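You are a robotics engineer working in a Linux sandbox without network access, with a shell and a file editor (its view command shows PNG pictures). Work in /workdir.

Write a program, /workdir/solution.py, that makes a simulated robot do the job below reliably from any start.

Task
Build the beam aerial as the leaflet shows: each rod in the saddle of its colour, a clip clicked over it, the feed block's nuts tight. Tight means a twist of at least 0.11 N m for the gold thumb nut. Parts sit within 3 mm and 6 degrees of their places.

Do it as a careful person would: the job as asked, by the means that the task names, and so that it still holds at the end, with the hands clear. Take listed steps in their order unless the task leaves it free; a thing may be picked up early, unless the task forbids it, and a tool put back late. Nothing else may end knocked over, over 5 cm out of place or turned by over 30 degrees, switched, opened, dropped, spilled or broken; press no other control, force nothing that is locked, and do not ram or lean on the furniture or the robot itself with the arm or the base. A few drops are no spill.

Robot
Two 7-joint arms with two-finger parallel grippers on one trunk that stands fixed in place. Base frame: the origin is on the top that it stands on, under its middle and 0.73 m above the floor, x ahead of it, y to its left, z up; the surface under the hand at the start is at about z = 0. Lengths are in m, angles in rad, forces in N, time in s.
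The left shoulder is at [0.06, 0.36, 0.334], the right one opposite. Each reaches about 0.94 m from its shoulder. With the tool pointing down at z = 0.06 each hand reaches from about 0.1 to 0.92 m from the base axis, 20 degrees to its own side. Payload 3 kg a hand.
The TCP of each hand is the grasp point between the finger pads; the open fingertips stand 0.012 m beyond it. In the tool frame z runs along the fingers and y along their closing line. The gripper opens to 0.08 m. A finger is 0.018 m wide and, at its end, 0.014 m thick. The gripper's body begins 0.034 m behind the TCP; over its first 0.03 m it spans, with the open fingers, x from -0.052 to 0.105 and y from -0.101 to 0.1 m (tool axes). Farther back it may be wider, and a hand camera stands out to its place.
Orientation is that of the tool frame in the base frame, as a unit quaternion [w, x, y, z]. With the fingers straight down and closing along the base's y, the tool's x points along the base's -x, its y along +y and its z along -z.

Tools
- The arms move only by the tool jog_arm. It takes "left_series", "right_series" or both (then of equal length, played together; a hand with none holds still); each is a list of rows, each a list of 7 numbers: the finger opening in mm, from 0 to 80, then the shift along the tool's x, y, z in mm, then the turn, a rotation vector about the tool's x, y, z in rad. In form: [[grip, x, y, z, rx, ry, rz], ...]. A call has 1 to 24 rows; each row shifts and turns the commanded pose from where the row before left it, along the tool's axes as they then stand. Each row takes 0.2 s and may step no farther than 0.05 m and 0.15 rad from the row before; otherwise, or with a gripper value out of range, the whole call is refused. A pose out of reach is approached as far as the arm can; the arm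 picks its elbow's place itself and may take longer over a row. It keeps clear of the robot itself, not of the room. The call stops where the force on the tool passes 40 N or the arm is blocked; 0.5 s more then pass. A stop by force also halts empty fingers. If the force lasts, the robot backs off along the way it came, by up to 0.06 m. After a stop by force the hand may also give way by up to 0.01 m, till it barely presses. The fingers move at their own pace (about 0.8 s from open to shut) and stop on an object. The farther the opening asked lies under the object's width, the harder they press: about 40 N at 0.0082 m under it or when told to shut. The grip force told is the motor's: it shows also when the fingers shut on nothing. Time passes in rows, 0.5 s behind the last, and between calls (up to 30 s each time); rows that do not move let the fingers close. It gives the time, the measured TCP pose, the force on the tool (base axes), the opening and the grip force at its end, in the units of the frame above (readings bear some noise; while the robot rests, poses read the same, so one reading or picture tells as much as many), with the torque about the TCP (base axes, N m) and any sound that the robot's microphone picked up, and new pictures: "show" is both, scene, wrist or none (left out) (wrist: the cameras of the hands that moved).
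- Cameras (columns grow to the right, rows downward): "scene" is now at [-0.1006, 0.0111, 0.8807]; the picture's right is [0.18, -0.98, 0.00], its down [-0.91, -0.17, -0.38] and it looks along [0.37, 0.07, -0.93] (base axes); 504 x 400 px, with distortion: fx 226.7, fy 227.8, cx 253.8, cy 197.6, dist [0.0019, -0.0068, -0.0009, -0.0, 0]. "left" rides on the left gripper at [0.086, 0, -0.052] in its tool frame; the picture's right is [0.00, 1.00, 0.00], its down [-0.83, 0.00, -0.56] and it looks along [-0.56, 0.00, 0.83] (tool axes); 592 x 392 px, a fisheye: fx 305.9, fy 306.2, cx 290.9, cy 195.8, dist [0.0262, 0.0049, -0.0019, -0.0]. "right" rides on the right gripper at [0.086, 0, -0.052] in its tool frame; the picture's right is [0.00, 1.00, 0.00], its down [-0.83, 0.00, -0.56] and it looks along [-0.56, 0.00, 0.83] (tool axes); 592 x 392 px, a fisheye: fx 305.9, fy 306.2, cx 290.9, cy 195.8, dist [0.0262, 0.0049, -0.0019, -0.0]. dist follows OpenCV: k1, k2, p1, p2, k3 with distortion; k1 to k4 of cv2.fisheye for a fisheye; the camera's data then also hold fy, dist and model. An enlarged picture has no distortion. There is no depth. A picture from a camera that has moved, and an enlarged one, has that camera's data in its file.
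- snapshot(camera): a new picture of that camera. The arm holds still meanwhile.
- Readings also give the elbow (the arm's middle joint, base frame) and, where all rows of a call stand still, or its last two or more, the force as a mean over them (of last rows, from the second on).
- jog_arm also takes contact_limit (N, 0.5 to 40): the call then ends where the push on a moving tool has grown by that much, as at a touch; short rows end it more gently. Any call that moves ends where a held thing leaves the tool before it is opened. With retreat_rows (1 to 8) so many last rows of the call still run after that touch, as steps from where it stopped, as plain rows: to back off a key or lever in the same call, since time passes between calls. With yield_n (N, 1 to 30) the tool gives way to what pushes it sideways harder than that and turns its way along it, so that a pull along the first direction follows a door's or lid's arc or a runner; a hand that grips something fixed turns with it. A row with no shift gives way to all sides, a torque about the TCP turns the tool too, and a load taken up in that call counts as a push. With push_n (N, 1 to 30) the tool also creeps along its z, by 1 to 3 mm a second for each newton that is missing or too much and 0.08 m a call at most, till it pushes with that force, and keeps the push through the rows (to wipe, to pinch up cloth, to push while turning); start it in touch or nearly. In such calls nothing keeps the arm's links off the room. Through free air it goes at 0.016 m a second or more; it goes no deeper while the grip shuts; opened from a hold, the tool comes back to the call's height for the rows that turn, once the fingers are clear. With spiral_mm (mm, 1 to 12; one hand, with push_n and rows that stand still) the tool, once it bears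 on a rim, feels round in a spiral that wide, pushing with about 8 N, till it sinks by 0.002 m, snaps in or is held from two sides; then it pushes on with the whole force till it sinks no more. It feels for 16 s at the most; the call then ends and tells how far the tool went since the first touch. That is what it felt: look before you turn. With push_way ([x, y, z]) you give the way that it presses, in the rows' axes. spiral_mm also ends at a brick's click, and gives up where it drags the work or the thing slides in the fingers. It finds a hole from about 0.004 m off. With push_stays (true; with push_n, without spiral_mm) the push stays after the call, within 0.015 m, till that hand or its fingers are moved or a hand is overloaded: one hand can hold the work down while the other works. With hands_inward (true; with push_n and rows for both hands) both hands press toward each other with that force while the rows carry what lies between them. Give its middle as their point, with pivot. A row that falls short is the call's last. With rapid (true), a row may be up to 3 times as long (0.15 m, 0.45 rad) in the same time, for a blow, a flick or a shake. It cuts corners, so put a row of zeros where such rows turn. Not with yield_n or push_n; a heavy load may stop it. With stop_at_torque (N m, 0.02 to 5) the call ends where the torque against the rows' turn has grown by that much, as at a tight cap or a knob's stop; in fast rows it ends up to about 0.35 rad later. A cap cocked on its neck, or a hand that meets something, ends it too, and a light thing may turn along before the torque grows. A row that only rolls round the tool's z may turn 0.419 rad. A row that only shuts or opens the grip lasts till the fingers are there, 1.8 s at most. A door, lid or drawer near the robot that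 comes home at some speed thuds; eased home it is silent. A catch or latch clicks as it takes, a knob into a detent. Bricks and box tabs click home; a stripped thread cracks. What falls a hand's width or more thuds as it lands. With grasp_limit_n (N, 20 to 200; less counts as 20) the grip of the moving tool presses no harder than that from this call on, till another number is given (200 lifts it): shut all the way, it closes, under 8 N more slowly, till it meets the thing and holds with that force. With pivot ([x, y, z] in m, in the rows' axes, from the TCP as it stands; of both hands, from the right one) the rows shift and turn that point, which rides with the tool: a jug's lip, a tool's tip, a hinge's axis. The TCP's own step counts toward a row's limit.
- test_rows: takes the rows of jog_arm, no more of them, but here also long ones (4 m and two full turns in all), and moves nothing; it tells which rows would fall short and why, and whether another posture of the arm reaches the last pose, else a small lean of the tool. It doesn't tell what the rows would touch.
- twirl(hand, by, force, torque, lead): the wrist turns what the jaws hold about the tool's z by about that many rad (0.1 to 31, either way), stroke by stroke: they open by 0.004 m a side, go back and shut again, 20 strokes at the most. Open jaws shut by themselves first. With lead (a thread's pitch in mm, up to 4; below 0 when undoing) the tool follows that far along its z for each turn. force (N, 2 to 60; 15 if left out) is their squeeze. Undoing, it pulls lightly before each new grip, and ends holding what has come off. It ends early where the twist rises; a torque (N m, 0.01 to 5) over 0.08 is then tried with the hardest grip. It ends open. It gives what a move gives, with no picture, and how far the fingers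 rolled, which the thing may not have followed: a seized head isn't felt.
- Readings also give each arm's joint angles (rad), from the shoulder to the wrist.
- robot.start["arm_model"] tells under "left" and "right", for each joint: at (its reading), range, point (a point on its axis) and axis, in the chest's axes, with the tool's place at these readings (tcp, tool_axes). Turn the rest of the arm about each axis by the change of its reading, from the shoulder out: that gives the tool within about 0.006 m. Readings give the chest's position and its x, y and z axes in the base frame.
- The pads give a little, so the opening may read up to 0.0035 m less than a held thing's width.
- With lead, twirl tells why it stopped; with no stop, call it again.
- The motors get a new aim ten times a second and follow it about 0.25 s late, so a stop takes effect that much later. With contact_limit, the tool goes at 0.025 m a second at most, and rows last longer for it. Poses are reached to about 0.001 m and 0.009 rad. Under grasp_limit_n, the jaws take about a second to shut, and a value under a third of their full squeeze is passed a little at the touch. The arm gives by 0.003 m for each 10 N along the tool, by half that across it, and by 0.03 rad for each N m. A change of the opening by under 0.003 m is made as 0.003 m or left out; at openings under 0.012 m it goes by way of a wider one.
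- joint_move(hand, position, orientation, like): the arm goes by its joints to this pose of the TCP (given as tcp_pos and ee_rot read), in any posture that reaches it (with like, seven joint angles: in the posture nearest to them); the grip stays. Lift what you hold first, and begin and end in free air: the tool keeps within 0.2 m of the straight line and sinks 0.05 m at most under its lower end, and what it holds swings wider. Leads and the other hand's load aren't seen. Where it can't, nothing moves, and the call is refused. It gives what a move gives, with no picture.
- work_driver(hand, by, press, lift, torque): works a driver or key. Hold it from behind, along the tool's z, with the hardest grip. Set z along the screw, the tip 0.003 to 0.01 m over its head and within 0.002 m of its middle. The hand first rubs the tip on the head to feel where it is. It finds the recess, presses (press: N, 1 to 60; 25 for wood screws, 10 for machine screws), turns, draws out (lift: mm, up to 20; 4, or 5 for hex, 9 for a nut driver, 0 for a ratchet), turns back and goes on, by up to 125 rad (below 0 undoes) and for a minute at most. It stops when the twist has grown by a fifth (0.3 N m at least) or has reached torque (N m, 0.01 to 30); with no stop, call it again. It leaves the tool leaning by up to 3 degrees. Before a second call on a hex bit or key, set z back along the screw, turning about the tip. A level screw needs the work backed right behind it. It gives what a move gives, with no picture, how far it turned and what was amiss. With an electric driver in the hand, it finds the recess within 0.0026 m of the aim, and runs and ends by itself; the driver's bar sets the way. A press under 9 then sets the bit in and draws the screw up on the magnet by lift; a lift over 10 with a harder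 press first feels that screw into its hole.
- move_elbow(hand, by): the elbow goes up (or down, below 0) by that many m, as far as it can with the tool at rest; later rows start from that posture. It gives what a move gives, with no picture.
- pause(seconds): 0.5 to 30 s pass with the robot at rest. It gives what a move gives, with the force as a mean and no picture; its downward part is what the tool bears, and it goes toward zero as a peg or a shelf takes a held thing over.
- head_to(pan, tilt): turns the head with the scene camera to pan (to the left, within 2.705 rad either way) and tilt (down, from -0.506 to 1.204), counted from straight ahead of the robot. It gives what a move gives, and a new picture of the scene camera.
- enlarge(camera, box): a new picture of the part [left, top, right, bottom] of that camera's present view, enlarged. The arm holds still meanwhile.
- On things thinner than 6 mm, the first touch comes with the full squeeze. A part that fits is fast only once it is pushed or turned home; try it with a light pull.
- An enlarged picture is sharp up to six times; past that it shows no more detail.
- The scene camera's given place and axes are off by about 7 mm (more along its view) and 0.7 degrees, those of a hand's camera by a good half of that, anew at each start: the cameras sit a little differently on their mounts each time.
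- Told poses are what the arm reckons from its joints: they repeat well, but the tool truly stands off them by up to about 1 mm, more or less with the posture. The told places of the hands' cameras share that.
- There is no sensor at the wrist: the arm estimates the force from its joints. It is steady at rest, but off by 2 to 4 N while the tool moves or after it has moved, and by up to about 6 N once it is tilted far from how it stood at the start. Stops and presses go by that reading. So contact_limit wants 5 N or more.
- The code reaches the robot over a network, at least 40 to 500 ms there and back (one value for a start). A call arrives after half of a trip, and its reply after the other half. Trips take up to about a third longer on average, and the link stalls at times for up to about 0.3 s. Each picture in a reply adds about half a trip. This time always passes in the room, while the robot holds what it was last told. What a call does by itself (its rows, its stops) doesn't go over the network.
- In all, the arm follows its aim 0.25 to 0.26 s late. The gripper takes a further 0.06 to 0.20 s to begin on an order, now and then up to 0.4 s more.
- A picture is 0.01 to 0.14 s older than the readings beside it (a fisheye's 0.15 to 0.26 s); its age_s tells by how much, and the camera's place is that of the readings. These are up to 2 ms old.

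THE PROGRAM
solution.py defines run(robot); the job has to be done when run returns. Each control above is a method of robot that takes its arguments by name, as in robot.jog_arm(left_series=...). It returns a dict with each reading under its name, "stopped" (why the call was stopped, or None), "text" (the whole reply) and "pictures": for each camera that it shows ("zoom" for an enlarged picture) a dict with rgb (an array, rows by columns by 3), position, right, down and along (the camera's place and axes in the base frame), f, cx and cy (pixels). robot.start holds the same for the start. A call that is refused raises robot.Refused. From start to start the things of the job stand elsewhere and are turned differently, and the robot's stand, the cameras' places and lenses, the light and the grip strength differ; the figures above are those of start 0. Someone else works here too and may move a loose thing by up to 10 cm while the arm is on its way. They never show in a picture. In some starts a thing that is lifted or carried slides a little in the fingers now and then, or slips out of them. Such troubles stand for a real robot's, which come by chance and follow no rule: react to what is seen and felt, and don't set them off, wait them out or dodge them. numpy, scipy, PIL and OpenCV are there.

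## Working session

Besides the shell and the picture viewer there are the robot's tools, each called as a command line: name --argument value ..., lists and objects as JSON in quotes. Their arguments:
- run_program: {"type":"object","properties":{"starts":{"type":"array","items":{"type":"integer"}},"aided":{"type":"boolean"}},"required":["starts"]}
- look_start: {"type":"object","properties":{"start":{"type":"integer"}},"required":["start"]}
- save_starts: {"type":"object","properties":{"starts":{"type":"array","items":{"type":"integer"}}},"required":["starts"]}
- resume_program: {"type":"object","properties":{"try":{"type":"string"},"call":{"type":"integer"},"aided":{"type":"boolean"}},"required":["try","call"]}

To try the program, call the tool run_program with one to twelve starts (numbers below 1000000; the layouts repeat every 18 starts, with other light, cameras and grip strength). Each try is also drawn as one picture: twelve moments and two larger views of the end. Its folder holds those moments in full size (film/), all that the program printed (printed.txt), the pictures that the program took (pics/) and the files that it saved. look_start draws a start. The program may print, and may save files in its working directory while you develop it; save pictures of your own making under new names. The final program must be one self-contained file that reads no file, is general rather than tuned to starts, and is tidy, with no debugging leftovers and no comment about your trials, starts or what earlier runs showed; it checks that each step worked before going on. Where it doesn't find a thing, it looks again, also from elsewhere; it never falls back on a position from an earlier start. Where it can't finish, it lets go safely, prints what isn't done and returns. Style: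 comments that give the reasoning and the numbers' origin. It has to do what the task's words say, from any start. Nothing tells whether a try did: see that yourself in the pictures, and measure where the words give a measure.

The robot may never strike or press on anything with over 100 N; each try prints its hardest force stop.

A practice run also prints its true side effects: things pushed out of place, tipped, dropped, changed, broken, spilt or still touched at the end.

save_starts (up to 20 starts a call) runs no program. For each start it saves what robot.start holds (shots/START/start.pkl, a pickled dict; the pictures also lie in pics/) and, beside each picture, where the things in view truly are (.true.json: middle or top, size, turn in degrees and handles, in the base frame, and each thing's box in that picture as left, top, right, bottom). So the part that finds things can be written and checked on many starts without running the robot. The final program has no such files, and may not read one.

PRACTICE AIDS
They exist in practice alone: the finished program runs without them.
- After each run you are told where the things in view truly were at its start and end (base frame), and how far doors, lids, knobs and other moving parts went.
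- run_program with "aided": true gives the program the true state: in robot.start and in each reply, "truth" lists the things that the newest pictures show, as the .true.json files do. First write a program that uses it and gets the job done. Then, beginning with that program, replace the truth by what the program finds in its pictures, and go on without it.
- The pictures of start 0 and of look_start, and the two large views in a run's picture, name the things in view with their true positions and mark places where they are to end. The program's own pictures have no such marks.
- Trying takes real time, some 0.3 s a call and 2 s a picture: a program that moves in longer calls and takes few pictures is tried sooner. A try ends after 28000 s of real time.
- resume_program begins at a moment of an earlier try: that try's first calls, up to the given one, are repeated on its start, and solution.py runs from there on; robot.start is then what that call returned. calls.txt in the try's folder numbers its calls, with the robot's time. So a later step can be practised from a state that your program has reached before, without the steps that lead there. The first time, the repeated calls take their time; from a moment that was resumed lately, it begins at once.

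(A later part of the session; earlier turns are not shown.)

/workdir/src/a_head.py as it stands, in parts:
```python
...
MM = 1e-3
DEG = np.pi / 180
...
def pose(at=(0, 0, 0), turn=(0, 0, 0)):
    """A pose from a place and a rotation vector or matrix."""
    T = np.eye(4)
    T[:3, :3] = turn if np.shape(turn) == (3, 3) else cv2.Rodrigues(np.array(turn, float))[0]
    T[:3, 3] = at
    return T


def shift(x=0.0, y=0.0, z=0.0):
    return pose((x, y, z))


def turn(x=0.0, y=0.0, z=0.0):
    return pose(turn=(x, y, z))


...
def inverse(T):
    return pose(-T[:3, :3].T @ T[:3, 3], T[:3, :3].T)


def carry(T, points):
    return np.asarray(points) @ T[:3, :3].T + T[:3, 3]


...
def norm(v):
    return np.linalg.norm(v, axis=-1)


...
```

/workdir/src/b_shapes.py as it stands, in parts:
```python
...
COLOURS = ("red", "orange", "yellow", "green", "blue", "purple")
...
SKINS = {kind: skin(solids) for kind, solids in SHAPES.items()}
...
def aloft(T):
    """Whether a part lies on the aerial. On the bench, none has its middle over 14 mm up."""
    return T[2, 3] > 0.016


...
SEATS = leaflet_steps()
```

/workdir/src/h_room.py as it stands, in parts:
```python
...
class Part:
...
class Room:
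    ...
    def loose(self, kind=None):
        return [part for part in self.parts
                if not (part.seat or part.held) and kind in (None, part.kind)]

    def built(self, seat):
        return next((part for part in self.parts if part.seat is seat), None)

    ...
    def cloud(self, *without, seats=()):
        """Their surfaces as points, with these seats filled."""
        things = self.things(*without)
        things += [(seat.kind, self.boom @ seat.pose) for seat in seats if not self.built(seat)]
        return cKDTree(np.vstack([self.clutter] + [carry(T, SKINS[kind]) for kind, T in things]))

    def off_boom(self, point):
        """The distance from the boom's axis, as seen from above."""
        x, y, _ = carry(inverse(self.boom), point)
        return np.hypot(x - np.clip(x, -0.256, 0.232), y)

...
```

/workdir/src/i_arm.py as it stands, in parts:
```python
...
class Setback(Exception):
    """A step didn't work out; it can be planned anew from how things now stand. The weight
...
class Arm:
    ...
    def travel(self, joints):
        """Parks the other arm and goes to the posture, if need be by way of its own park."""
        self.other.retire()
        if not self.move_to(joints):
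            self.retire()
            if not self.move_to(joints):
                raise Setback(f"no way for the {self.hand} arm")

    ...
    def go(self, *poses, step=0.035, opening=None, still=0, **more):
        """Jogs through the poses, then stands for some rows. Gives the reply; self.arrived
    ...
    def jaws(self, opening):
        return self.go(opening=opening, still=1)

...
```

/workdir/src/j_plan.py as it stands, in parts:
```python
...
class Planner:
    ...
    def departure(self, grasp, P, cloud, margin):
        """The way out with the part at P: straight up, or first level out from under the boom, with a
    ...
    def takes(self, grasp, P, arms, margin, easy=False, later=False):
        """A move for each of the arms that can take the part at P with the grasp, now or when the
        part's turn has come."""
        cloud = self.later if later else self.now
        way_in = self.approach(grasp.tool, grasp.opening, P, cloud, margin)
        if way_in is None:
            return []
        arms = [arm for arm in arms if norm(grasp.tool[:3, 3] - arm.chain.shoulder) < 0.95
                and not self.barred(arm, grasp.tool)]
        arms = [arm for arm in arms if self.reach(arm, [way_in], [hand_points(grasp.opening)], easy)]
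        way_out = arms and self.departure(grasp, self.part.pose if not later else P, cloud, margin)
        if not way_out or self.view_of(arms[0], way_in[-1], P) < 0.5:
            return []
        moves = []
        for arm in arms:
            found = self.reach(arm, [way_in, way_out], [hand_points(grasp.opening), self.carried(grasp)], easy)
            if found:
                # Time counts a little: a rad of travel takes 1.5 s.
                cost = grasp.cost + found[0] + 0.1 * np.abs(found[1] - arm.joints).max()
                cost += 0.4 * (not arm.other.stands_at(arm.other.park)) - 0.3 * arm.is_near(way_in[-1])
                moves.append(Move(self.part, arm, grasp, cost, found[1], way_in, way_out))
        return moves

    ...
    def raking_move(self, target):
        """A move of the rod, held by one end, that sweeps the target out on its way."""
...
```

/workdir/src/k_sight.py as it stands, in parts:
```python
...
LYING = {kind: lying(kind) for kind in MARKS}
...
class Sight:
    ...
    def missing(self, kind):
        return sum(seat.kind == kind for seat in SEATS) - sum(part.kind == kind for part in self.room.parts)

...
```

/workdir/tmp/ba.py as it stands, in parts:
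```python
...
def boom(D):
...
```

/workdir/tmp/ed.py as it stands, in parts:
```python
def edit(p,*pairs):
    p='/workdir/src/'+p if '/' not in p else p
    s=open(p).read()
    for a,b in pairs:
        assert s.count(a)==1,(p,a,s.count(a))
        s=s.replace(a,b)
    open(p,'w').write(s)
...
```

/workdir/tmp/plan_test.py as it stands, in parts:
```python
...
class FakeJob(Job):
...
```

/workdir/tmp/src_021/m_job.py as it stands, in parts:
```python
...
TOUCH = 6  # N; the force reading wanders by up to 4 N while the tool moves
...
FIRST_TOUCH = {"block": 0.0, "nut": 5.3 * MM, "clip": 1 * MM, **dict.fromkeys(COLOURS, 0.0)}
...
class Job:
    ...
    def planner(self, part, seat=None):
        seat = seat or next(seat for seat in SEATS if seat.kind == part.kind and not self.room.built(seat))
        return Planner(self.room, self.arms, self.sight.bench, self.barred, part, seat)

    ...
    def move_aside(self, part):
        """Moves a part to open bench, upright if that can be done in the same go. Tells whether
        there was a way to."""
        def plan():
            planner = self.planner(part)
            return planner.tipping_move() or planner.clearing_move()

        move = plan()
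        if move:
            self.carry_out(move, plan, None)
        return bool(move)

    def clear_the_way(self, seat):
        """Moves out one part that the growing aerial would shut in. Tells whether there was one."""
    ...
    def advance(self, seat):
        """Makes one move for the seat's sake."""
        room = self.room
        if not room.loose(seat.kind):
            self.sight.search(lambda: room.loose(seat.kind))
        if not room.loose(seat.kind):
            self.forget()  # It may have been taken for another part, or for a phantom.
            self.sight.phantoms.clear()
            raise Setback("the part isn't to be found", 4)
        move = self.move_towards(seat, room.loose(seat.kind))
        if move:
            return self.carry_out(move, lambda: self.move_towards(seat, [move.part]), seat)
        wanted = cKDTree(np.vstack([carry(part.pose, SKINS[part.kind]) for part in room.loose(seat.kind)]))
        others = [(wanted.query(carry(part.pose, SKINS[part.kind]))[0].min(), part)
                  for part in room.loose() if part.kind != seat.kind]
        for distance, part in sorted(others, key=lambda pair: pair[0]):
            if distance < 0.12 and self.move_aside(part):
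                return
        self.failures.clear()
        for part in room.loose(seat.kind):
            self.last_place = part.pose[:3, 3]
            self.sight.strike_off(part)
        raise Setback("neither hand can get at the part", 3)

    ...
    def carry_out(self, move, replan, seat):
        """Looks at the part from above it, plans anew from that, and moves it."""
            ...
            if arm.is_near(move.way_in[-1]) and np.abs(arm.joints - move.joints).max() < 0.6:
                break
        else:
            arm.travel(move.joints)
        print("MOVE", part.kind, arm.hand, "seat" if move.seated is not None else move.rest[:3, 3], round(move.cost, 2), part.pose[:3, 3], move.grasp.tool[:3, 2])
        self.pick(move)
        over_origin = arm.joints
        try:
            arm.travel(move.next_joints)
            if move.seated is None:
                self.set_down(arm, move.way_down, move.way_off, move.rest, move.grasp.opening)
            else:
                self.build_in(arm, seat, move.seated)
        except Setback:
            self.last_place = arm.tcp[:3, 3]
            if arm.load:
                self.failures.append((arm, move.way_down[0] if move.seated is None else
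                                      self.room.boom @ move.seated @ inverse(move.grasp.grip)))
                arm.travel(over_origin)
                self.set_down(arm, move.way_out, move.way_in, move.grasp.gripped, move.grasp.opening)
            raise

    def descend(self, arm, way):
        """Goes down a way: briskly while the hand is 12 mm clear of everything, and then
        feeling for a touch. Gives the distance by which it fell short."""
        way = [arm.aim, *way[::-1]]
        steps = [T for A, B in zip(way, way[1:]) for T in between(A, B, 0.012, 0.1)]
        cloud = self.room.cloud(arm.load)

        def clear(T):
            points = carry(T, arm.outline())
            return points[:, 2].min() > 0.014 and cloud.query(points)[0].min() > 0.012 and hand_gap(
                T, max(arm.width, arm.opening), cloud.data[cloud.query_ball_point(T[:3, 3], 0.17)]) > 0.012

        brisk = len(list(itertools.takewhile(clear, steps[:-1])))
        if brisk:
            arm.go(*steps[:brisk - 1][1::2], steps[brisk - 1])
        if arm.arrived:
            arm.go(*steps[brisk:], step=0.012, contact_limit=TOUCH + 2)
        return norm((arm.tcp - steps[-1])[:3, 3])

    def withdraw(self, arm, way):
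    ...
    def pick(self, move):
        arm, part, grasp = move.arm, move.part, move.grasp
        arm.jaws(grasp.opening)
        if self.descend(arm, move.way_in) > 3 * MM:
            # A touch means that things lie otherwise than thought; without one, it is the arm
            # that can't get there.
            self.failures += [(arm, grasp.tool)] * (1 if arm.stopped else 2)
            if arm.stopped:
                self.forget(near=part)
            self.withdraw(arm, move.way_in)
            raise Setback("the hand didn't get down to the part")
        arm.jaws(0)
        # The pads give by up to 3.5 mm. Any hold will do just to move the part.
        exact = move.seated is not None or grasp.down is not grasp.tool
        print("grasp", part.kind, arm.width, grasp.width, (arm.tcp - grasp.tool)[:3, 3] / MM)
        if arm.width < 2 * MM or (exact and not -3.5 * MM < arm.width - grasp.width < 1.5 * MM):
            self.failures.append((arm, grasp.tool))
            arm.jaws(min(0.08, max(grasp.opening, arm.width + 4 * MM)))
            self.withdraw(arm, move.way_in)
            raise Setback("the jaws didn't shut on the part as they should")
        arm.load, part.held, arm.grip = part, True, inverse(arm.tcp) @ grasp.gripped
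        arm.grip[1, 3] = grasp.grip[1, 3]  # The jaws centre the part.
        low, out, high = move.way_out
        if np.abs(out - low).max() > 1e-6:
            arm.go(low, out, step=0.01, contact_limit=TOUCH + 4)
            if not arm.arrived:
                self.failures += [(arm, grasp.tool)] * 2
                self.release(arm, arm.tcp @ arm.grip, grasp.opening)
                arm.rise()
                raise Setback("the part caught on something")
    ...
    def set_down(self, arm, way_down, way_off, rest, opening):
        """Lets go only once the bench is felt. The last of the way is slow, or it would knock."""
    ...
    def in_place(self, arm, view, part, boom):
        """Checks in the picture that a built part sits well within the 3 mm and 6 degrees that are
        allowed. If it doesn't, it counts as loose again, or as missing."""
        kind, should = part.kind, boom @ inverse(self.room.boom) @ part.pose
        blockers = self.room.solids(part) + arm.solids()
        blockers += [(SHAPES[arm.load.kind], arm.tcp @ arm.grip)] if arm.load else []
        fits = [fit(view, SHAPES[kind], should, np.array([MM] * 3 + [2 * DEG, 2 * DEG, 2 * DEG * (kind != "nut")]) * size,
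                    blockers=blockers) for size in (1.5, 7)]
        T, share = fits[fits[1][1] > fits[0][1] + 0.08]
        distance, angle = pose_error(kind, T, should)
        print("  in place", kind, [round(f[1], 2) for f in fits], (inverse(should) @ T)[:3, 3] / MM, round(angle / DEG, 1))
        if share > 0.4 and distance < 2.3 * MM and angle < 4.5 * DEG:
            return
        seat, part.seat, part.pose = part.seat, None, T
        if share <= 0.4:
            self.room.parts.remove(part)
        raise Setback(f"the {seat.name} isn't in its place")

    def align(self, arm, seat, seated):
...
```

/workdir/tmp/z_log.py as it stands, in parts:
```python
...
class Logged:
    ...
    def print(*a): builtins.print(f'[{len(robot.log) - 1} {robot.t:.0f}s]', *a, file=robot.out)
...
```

```bash
cd /workdir/tmp; export OMP_NUM_THREADS=1 OPENBLAS_NUM_THREADS=1; python3 - <<'E'
from ed import *
edit('j_plan.py',("self.departure(grasp, self.part.pose if not later else P, cloud, margin)","self.departure(grasp, P, cloud, margin)"))
edit('m_job.py',
('''        seat = seat or next(seat for seat in SEATS if seat.kind == part.kind and not self.room.built(seat))
''','''        seat = seat or part.seat or next(
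            seat for seat in SEATS if seat.kind == part.kind and not self.room.built(seat))
'''),
('''        move = plan()
        if move:
            self.carry_out(move, plan, None)
        return bool(move)

''','''        return self.attempt(plan) or self.rake_out(part)

    def rake_out(self, target):
        """Sweeps a part out from under the aerial with a rod: with a loose one if there is any, or
        else with the last that has no clip on yet. Tells whether there was a way to."""
        room = self.room
        if aloft(target.pose) or room.off_boom(target.pose[:3, 3]) > 0.08:
            return False
        unclipped = [room.built(seat.needs) for seat in SEATS[::-1] if seat.kind == "clip" and not room.built(seat)]
        rods = [part for part in room.loose() + unclipped if part and part.kind in COLOURS and part is not target]
        return any(self.attempt(lambda: self.planner(rod).raking_move(target)) for rod in rods[:4])

    def attempt(self, plan, seat=None):
        """Carries out the move that plan() gives, and tells whether there was one."""
        move = plan()
        if move:
            self.carry_out(move, plan, seat)
        return bool(move)

'''),
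('''            if distance < 0.12 and self.move_aside(part):
                return
''','''            if distance < 0.12 and self.move_aside(part):
                return
        if any(self.rake_out(part) for part in room.loose(seat.kind)):
            return
'''),
('''        try:
            arm.travel(move.next_joints)
''','''        try:
            if move.sweep:
                self.rake(arm, move.sweep)
            arm.travel(move.next_joints)
'''),
('''                self.set_down(arm, move.way_out, move.way_in, move.grasp.gripped, move.grasp.opening)
            raise
''','''                self.set_down(arm, move.way_out, move.way_in, move.grasp.gripped, move.grasp.opening)
            elif move.seated is not None and part not in self.room.parts:
                over_seat = shift(z=FIRST_TOUCH[part.kind]) @ self.room.boom @ move.seated
                if norm((arm.tcp @ arm.grip - over_seat)[:2, 3]) < 0.005:  # It may have fallen onto it.
                    self.room.parts.append(Part(part.kind, over_seat))
            raise

    def rake(self, arm, sweep):
        """Wherever the sweep ends, its target has to be looked for afterwards."""
        arm.travel(sweep.joints)
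        self.room.parts.remove(sweep.target)
        self.last_place = sweep.end
        arm.go(*sweep.way_in[::-1], *sweep.arc, step=0.012, contact_limit=TOUCH + 2)
        passed = [T for T in sweep.way_in[::-1] + sweep.arc]
        print("raked", arm.arrived, arm.stopped, sweep.target.pose[:3, 3], sweep.end)
        if arm.arrived:
            arm.go(*sweep.way_out, step=0.02)
            return
        self.failures += [(arm, sweep.arc[0])] * 2
        reached = np.argmin([norm((arm.tcp - T)[:3, 3]) for T in passed])
        arm.go(*passed[:max(1, reached)][::-1], step=0.012)
'''),
('''        arm.load, part.held, arm.grip = part, True, inverse(arm.tcp) @ grasp.gripped
''','''        arm.load, arm.grip = part, inverse(arm.tcp) @ grasp.gripped
        part.held, part.seat = True, None
'''),
('''        arm.jaws(grasp.opening)
        if self.descend(arm, move.way_in) > 3 * MM:''','''        self.sight.surveys.clear()
        arm.jaws(grasp.opening)
        if self.descend(arm, move.way_in) > 3 * MM:'''),
('''allowed. If it doesn't, it counts as loose again, or as missing."""''','''allowed. If it doesn't, it has to be looked for anew."""'''),
('''        T, share = fits[fits[1][1] > fits[0][1] + 0.08]
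''','''        T, share = fits[fits[1][1] > fits[0][1] + 0.15]  # A wider search gains up to 0.1 by chance.
'''),
('''        if share > 0.4 and distance < 2.3 * MM and angle < 4.5 * DEG:
            return
        seat, part.seat, part.pose = part.seat, None, T
        if share <= 0.4:
            self.room.parts.remove(part)
        raise Setback(f"the {seat.name} isn't in its place")
''','''        if share < 0.4 or distance > 2.5 * MM or angle > 5 * DEG:
            self.room.parts.remove(part)
            raise Setback(f"the {part.seat.name} isn't in its place")
'''),
)
E
cat > t43.py <<'E'
# offline: can a clip under the aerial be raked out?
from plan_test import *
rng=np.random.default_rng(int(sys.argv[1])); stage=sys.argv[2]; ok=0
for trial in range(int(sys.argv[3])):
    n=rng.integers(18); job=FakeJob(n); room=job.room
    kind='clip' if stage=='late' else rng.choice(['clip','nut'])
    if stage=='late':
        room.parts=[]
        for s in SEATS[:-1]: p=Part(s.kind,room.boom@s.pose); p.seat=s; room.parts.append(p)
    else: room.parts.remove(room.loose(kind)[0])
    while True:
        x,y=rng.uniform(-0.25,0.23),rng.uniform(-1,1)*(0.06 if stage=='late' else 0.02)
        T=pose(carry(room.boom,(x,y,0)))@turn(z=rng.uniform(0,6.3))@LYING[kind][0][0]
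        if room.cloud().query(carry(T,SKINS[kind]))[0].min()>0.003: break
    t=Part(kind,T); room.parts.append(t); t0=time.time(); got=[]
    job.carry_out=lambda m,r,s: got.append(m)
    job.move_aside(t); m=got[0] if got else None
    d='NONE' if not m else 'grasp' if not m.sweep else f"rake {m.part.kind} {m.arm.hand} lean {np.arcsin(m.grasp.tool[2,0])/DEG:.0f} n {len(m.sweep.arc)} end {carry(inverse(room.boom),m.sweep.end)[:2].round(3)}"
    print(n,kind,round(x,3),round(y,3),d,f'{time.time()-t0:.0f}s',flush=True)
E
(timeout 550 python3 t43.py 0 late 25 > o1.txt 2>&1 &) ; timeout 550 python3 t43.py 1 early 25 > o2.txt 2>&1; sleep 1; cat o1.txt o2.txt
```

```text
15 clip -0.121 -0.055 rake purple right lean -15 n 12 end [-0.025 -0.102] 7s
11 clip 0.14 0.05 rake purple right lean -15 n 7 end [0.119 0.105] 6s
17 clip 0.011 0.052 rake purple left lean 18 n 8 end [0.064 0.097] 25s
13 clip -0.249 0.043 grasp 0s
13 clip -0.166 0.044 rake purple left lean -28 n 9 end [-0.14   0.119] 11s
13 clip -0.106 -0.009 NONE 39s
0 clip 0.072 0.018 NONE 60s
2 clip -0.066 0.06 NONE 44s
6 clip 0.062 0.023 NONE 45s
12 clip -0.101 -0.002 NONE 45s
1 clip -0.078 0.009 NONE 59s
16 clip 0.035 -0.019 rake purple left lean 18 n 24 end [-0.189 -0.063] 25s
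5 clip -0.141 0.015 NONE 42s
16 clip 0.171 -0.053 rake purple right lean 34 n 8 end [ 0.183 -0.122] 24s
10 clip -0.034 0.036 rake purple left lean 18 n 21 end [0.152 0.081] 15s
2 clip -0.225 -0.011 NONE 20s
17 clip 0.029 -0.024 rake purple left lean 18 n 24 end [-0.196 -0.068] 8s
1 clip -0.154 0.053 rake purple left lean 18 n 6 end [-0.135  0.099] 7s
11 clip 0.052 0.051 rake purple right lean 18 n 16 end [0.188 0.105] 11s
1 clip 0.208 -0.0 NONE 25s
17 clip 0.228 0.054 grasp 1s
8 nut 0.206 -0.014 NONE 27s
4 clip -0.047 0.013 rake red left lean 34 n 6 end [-0.024  0.058] 14s
11 nut -0.237 0.01 rake red left lean -0 n 17 end [-0.38 -0.05] 4s
14 clip 0.128 -0.008 NONE 56s
17 clip -0.057 -0.012 NONE 40s
0 nut -0.115 -0.001 NONE 27s
13 nut 0.098 0.002 rake orange right lean 18 n 15 end [-0.013 -0.071] 56s
13 clip 0.216 0.001 rake orange left lean -0 n 11 end [ 0.249 -0.093] 18s
7 nut 0.123 0.005 rake red right lean 18 n 13 end [0.023 0.067] 8s
7 clip 0.004 -0.002 rake red left lean 18 n 12 end [ 0.097 -0.057] 6s
8 nut 0.153 0.0 NONE 33s
17 nut 0.128 -0.012 NONE 35s
6 clip -0.247 0.006 rake red left lean -15 n 9 end [-0.232  0.084] 7s
7 nut 0.136 0.019 NONE 43s
0 clip -0.238 0.007 NONE 51s
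17 nut 0.119 -0.012 NONE 37s
5 clip -0.098 0.008 rake red left lean -15 n 9 end [-0.15  -0.052] 8s
10 clip -0.247 -0.01 grasp 8s
10 clip -0.126 0.011 NONE 40s
13 clip -0.069 -0.003 rake red left lean 48 n 6 end [-0.046 -0.047] 16s
```

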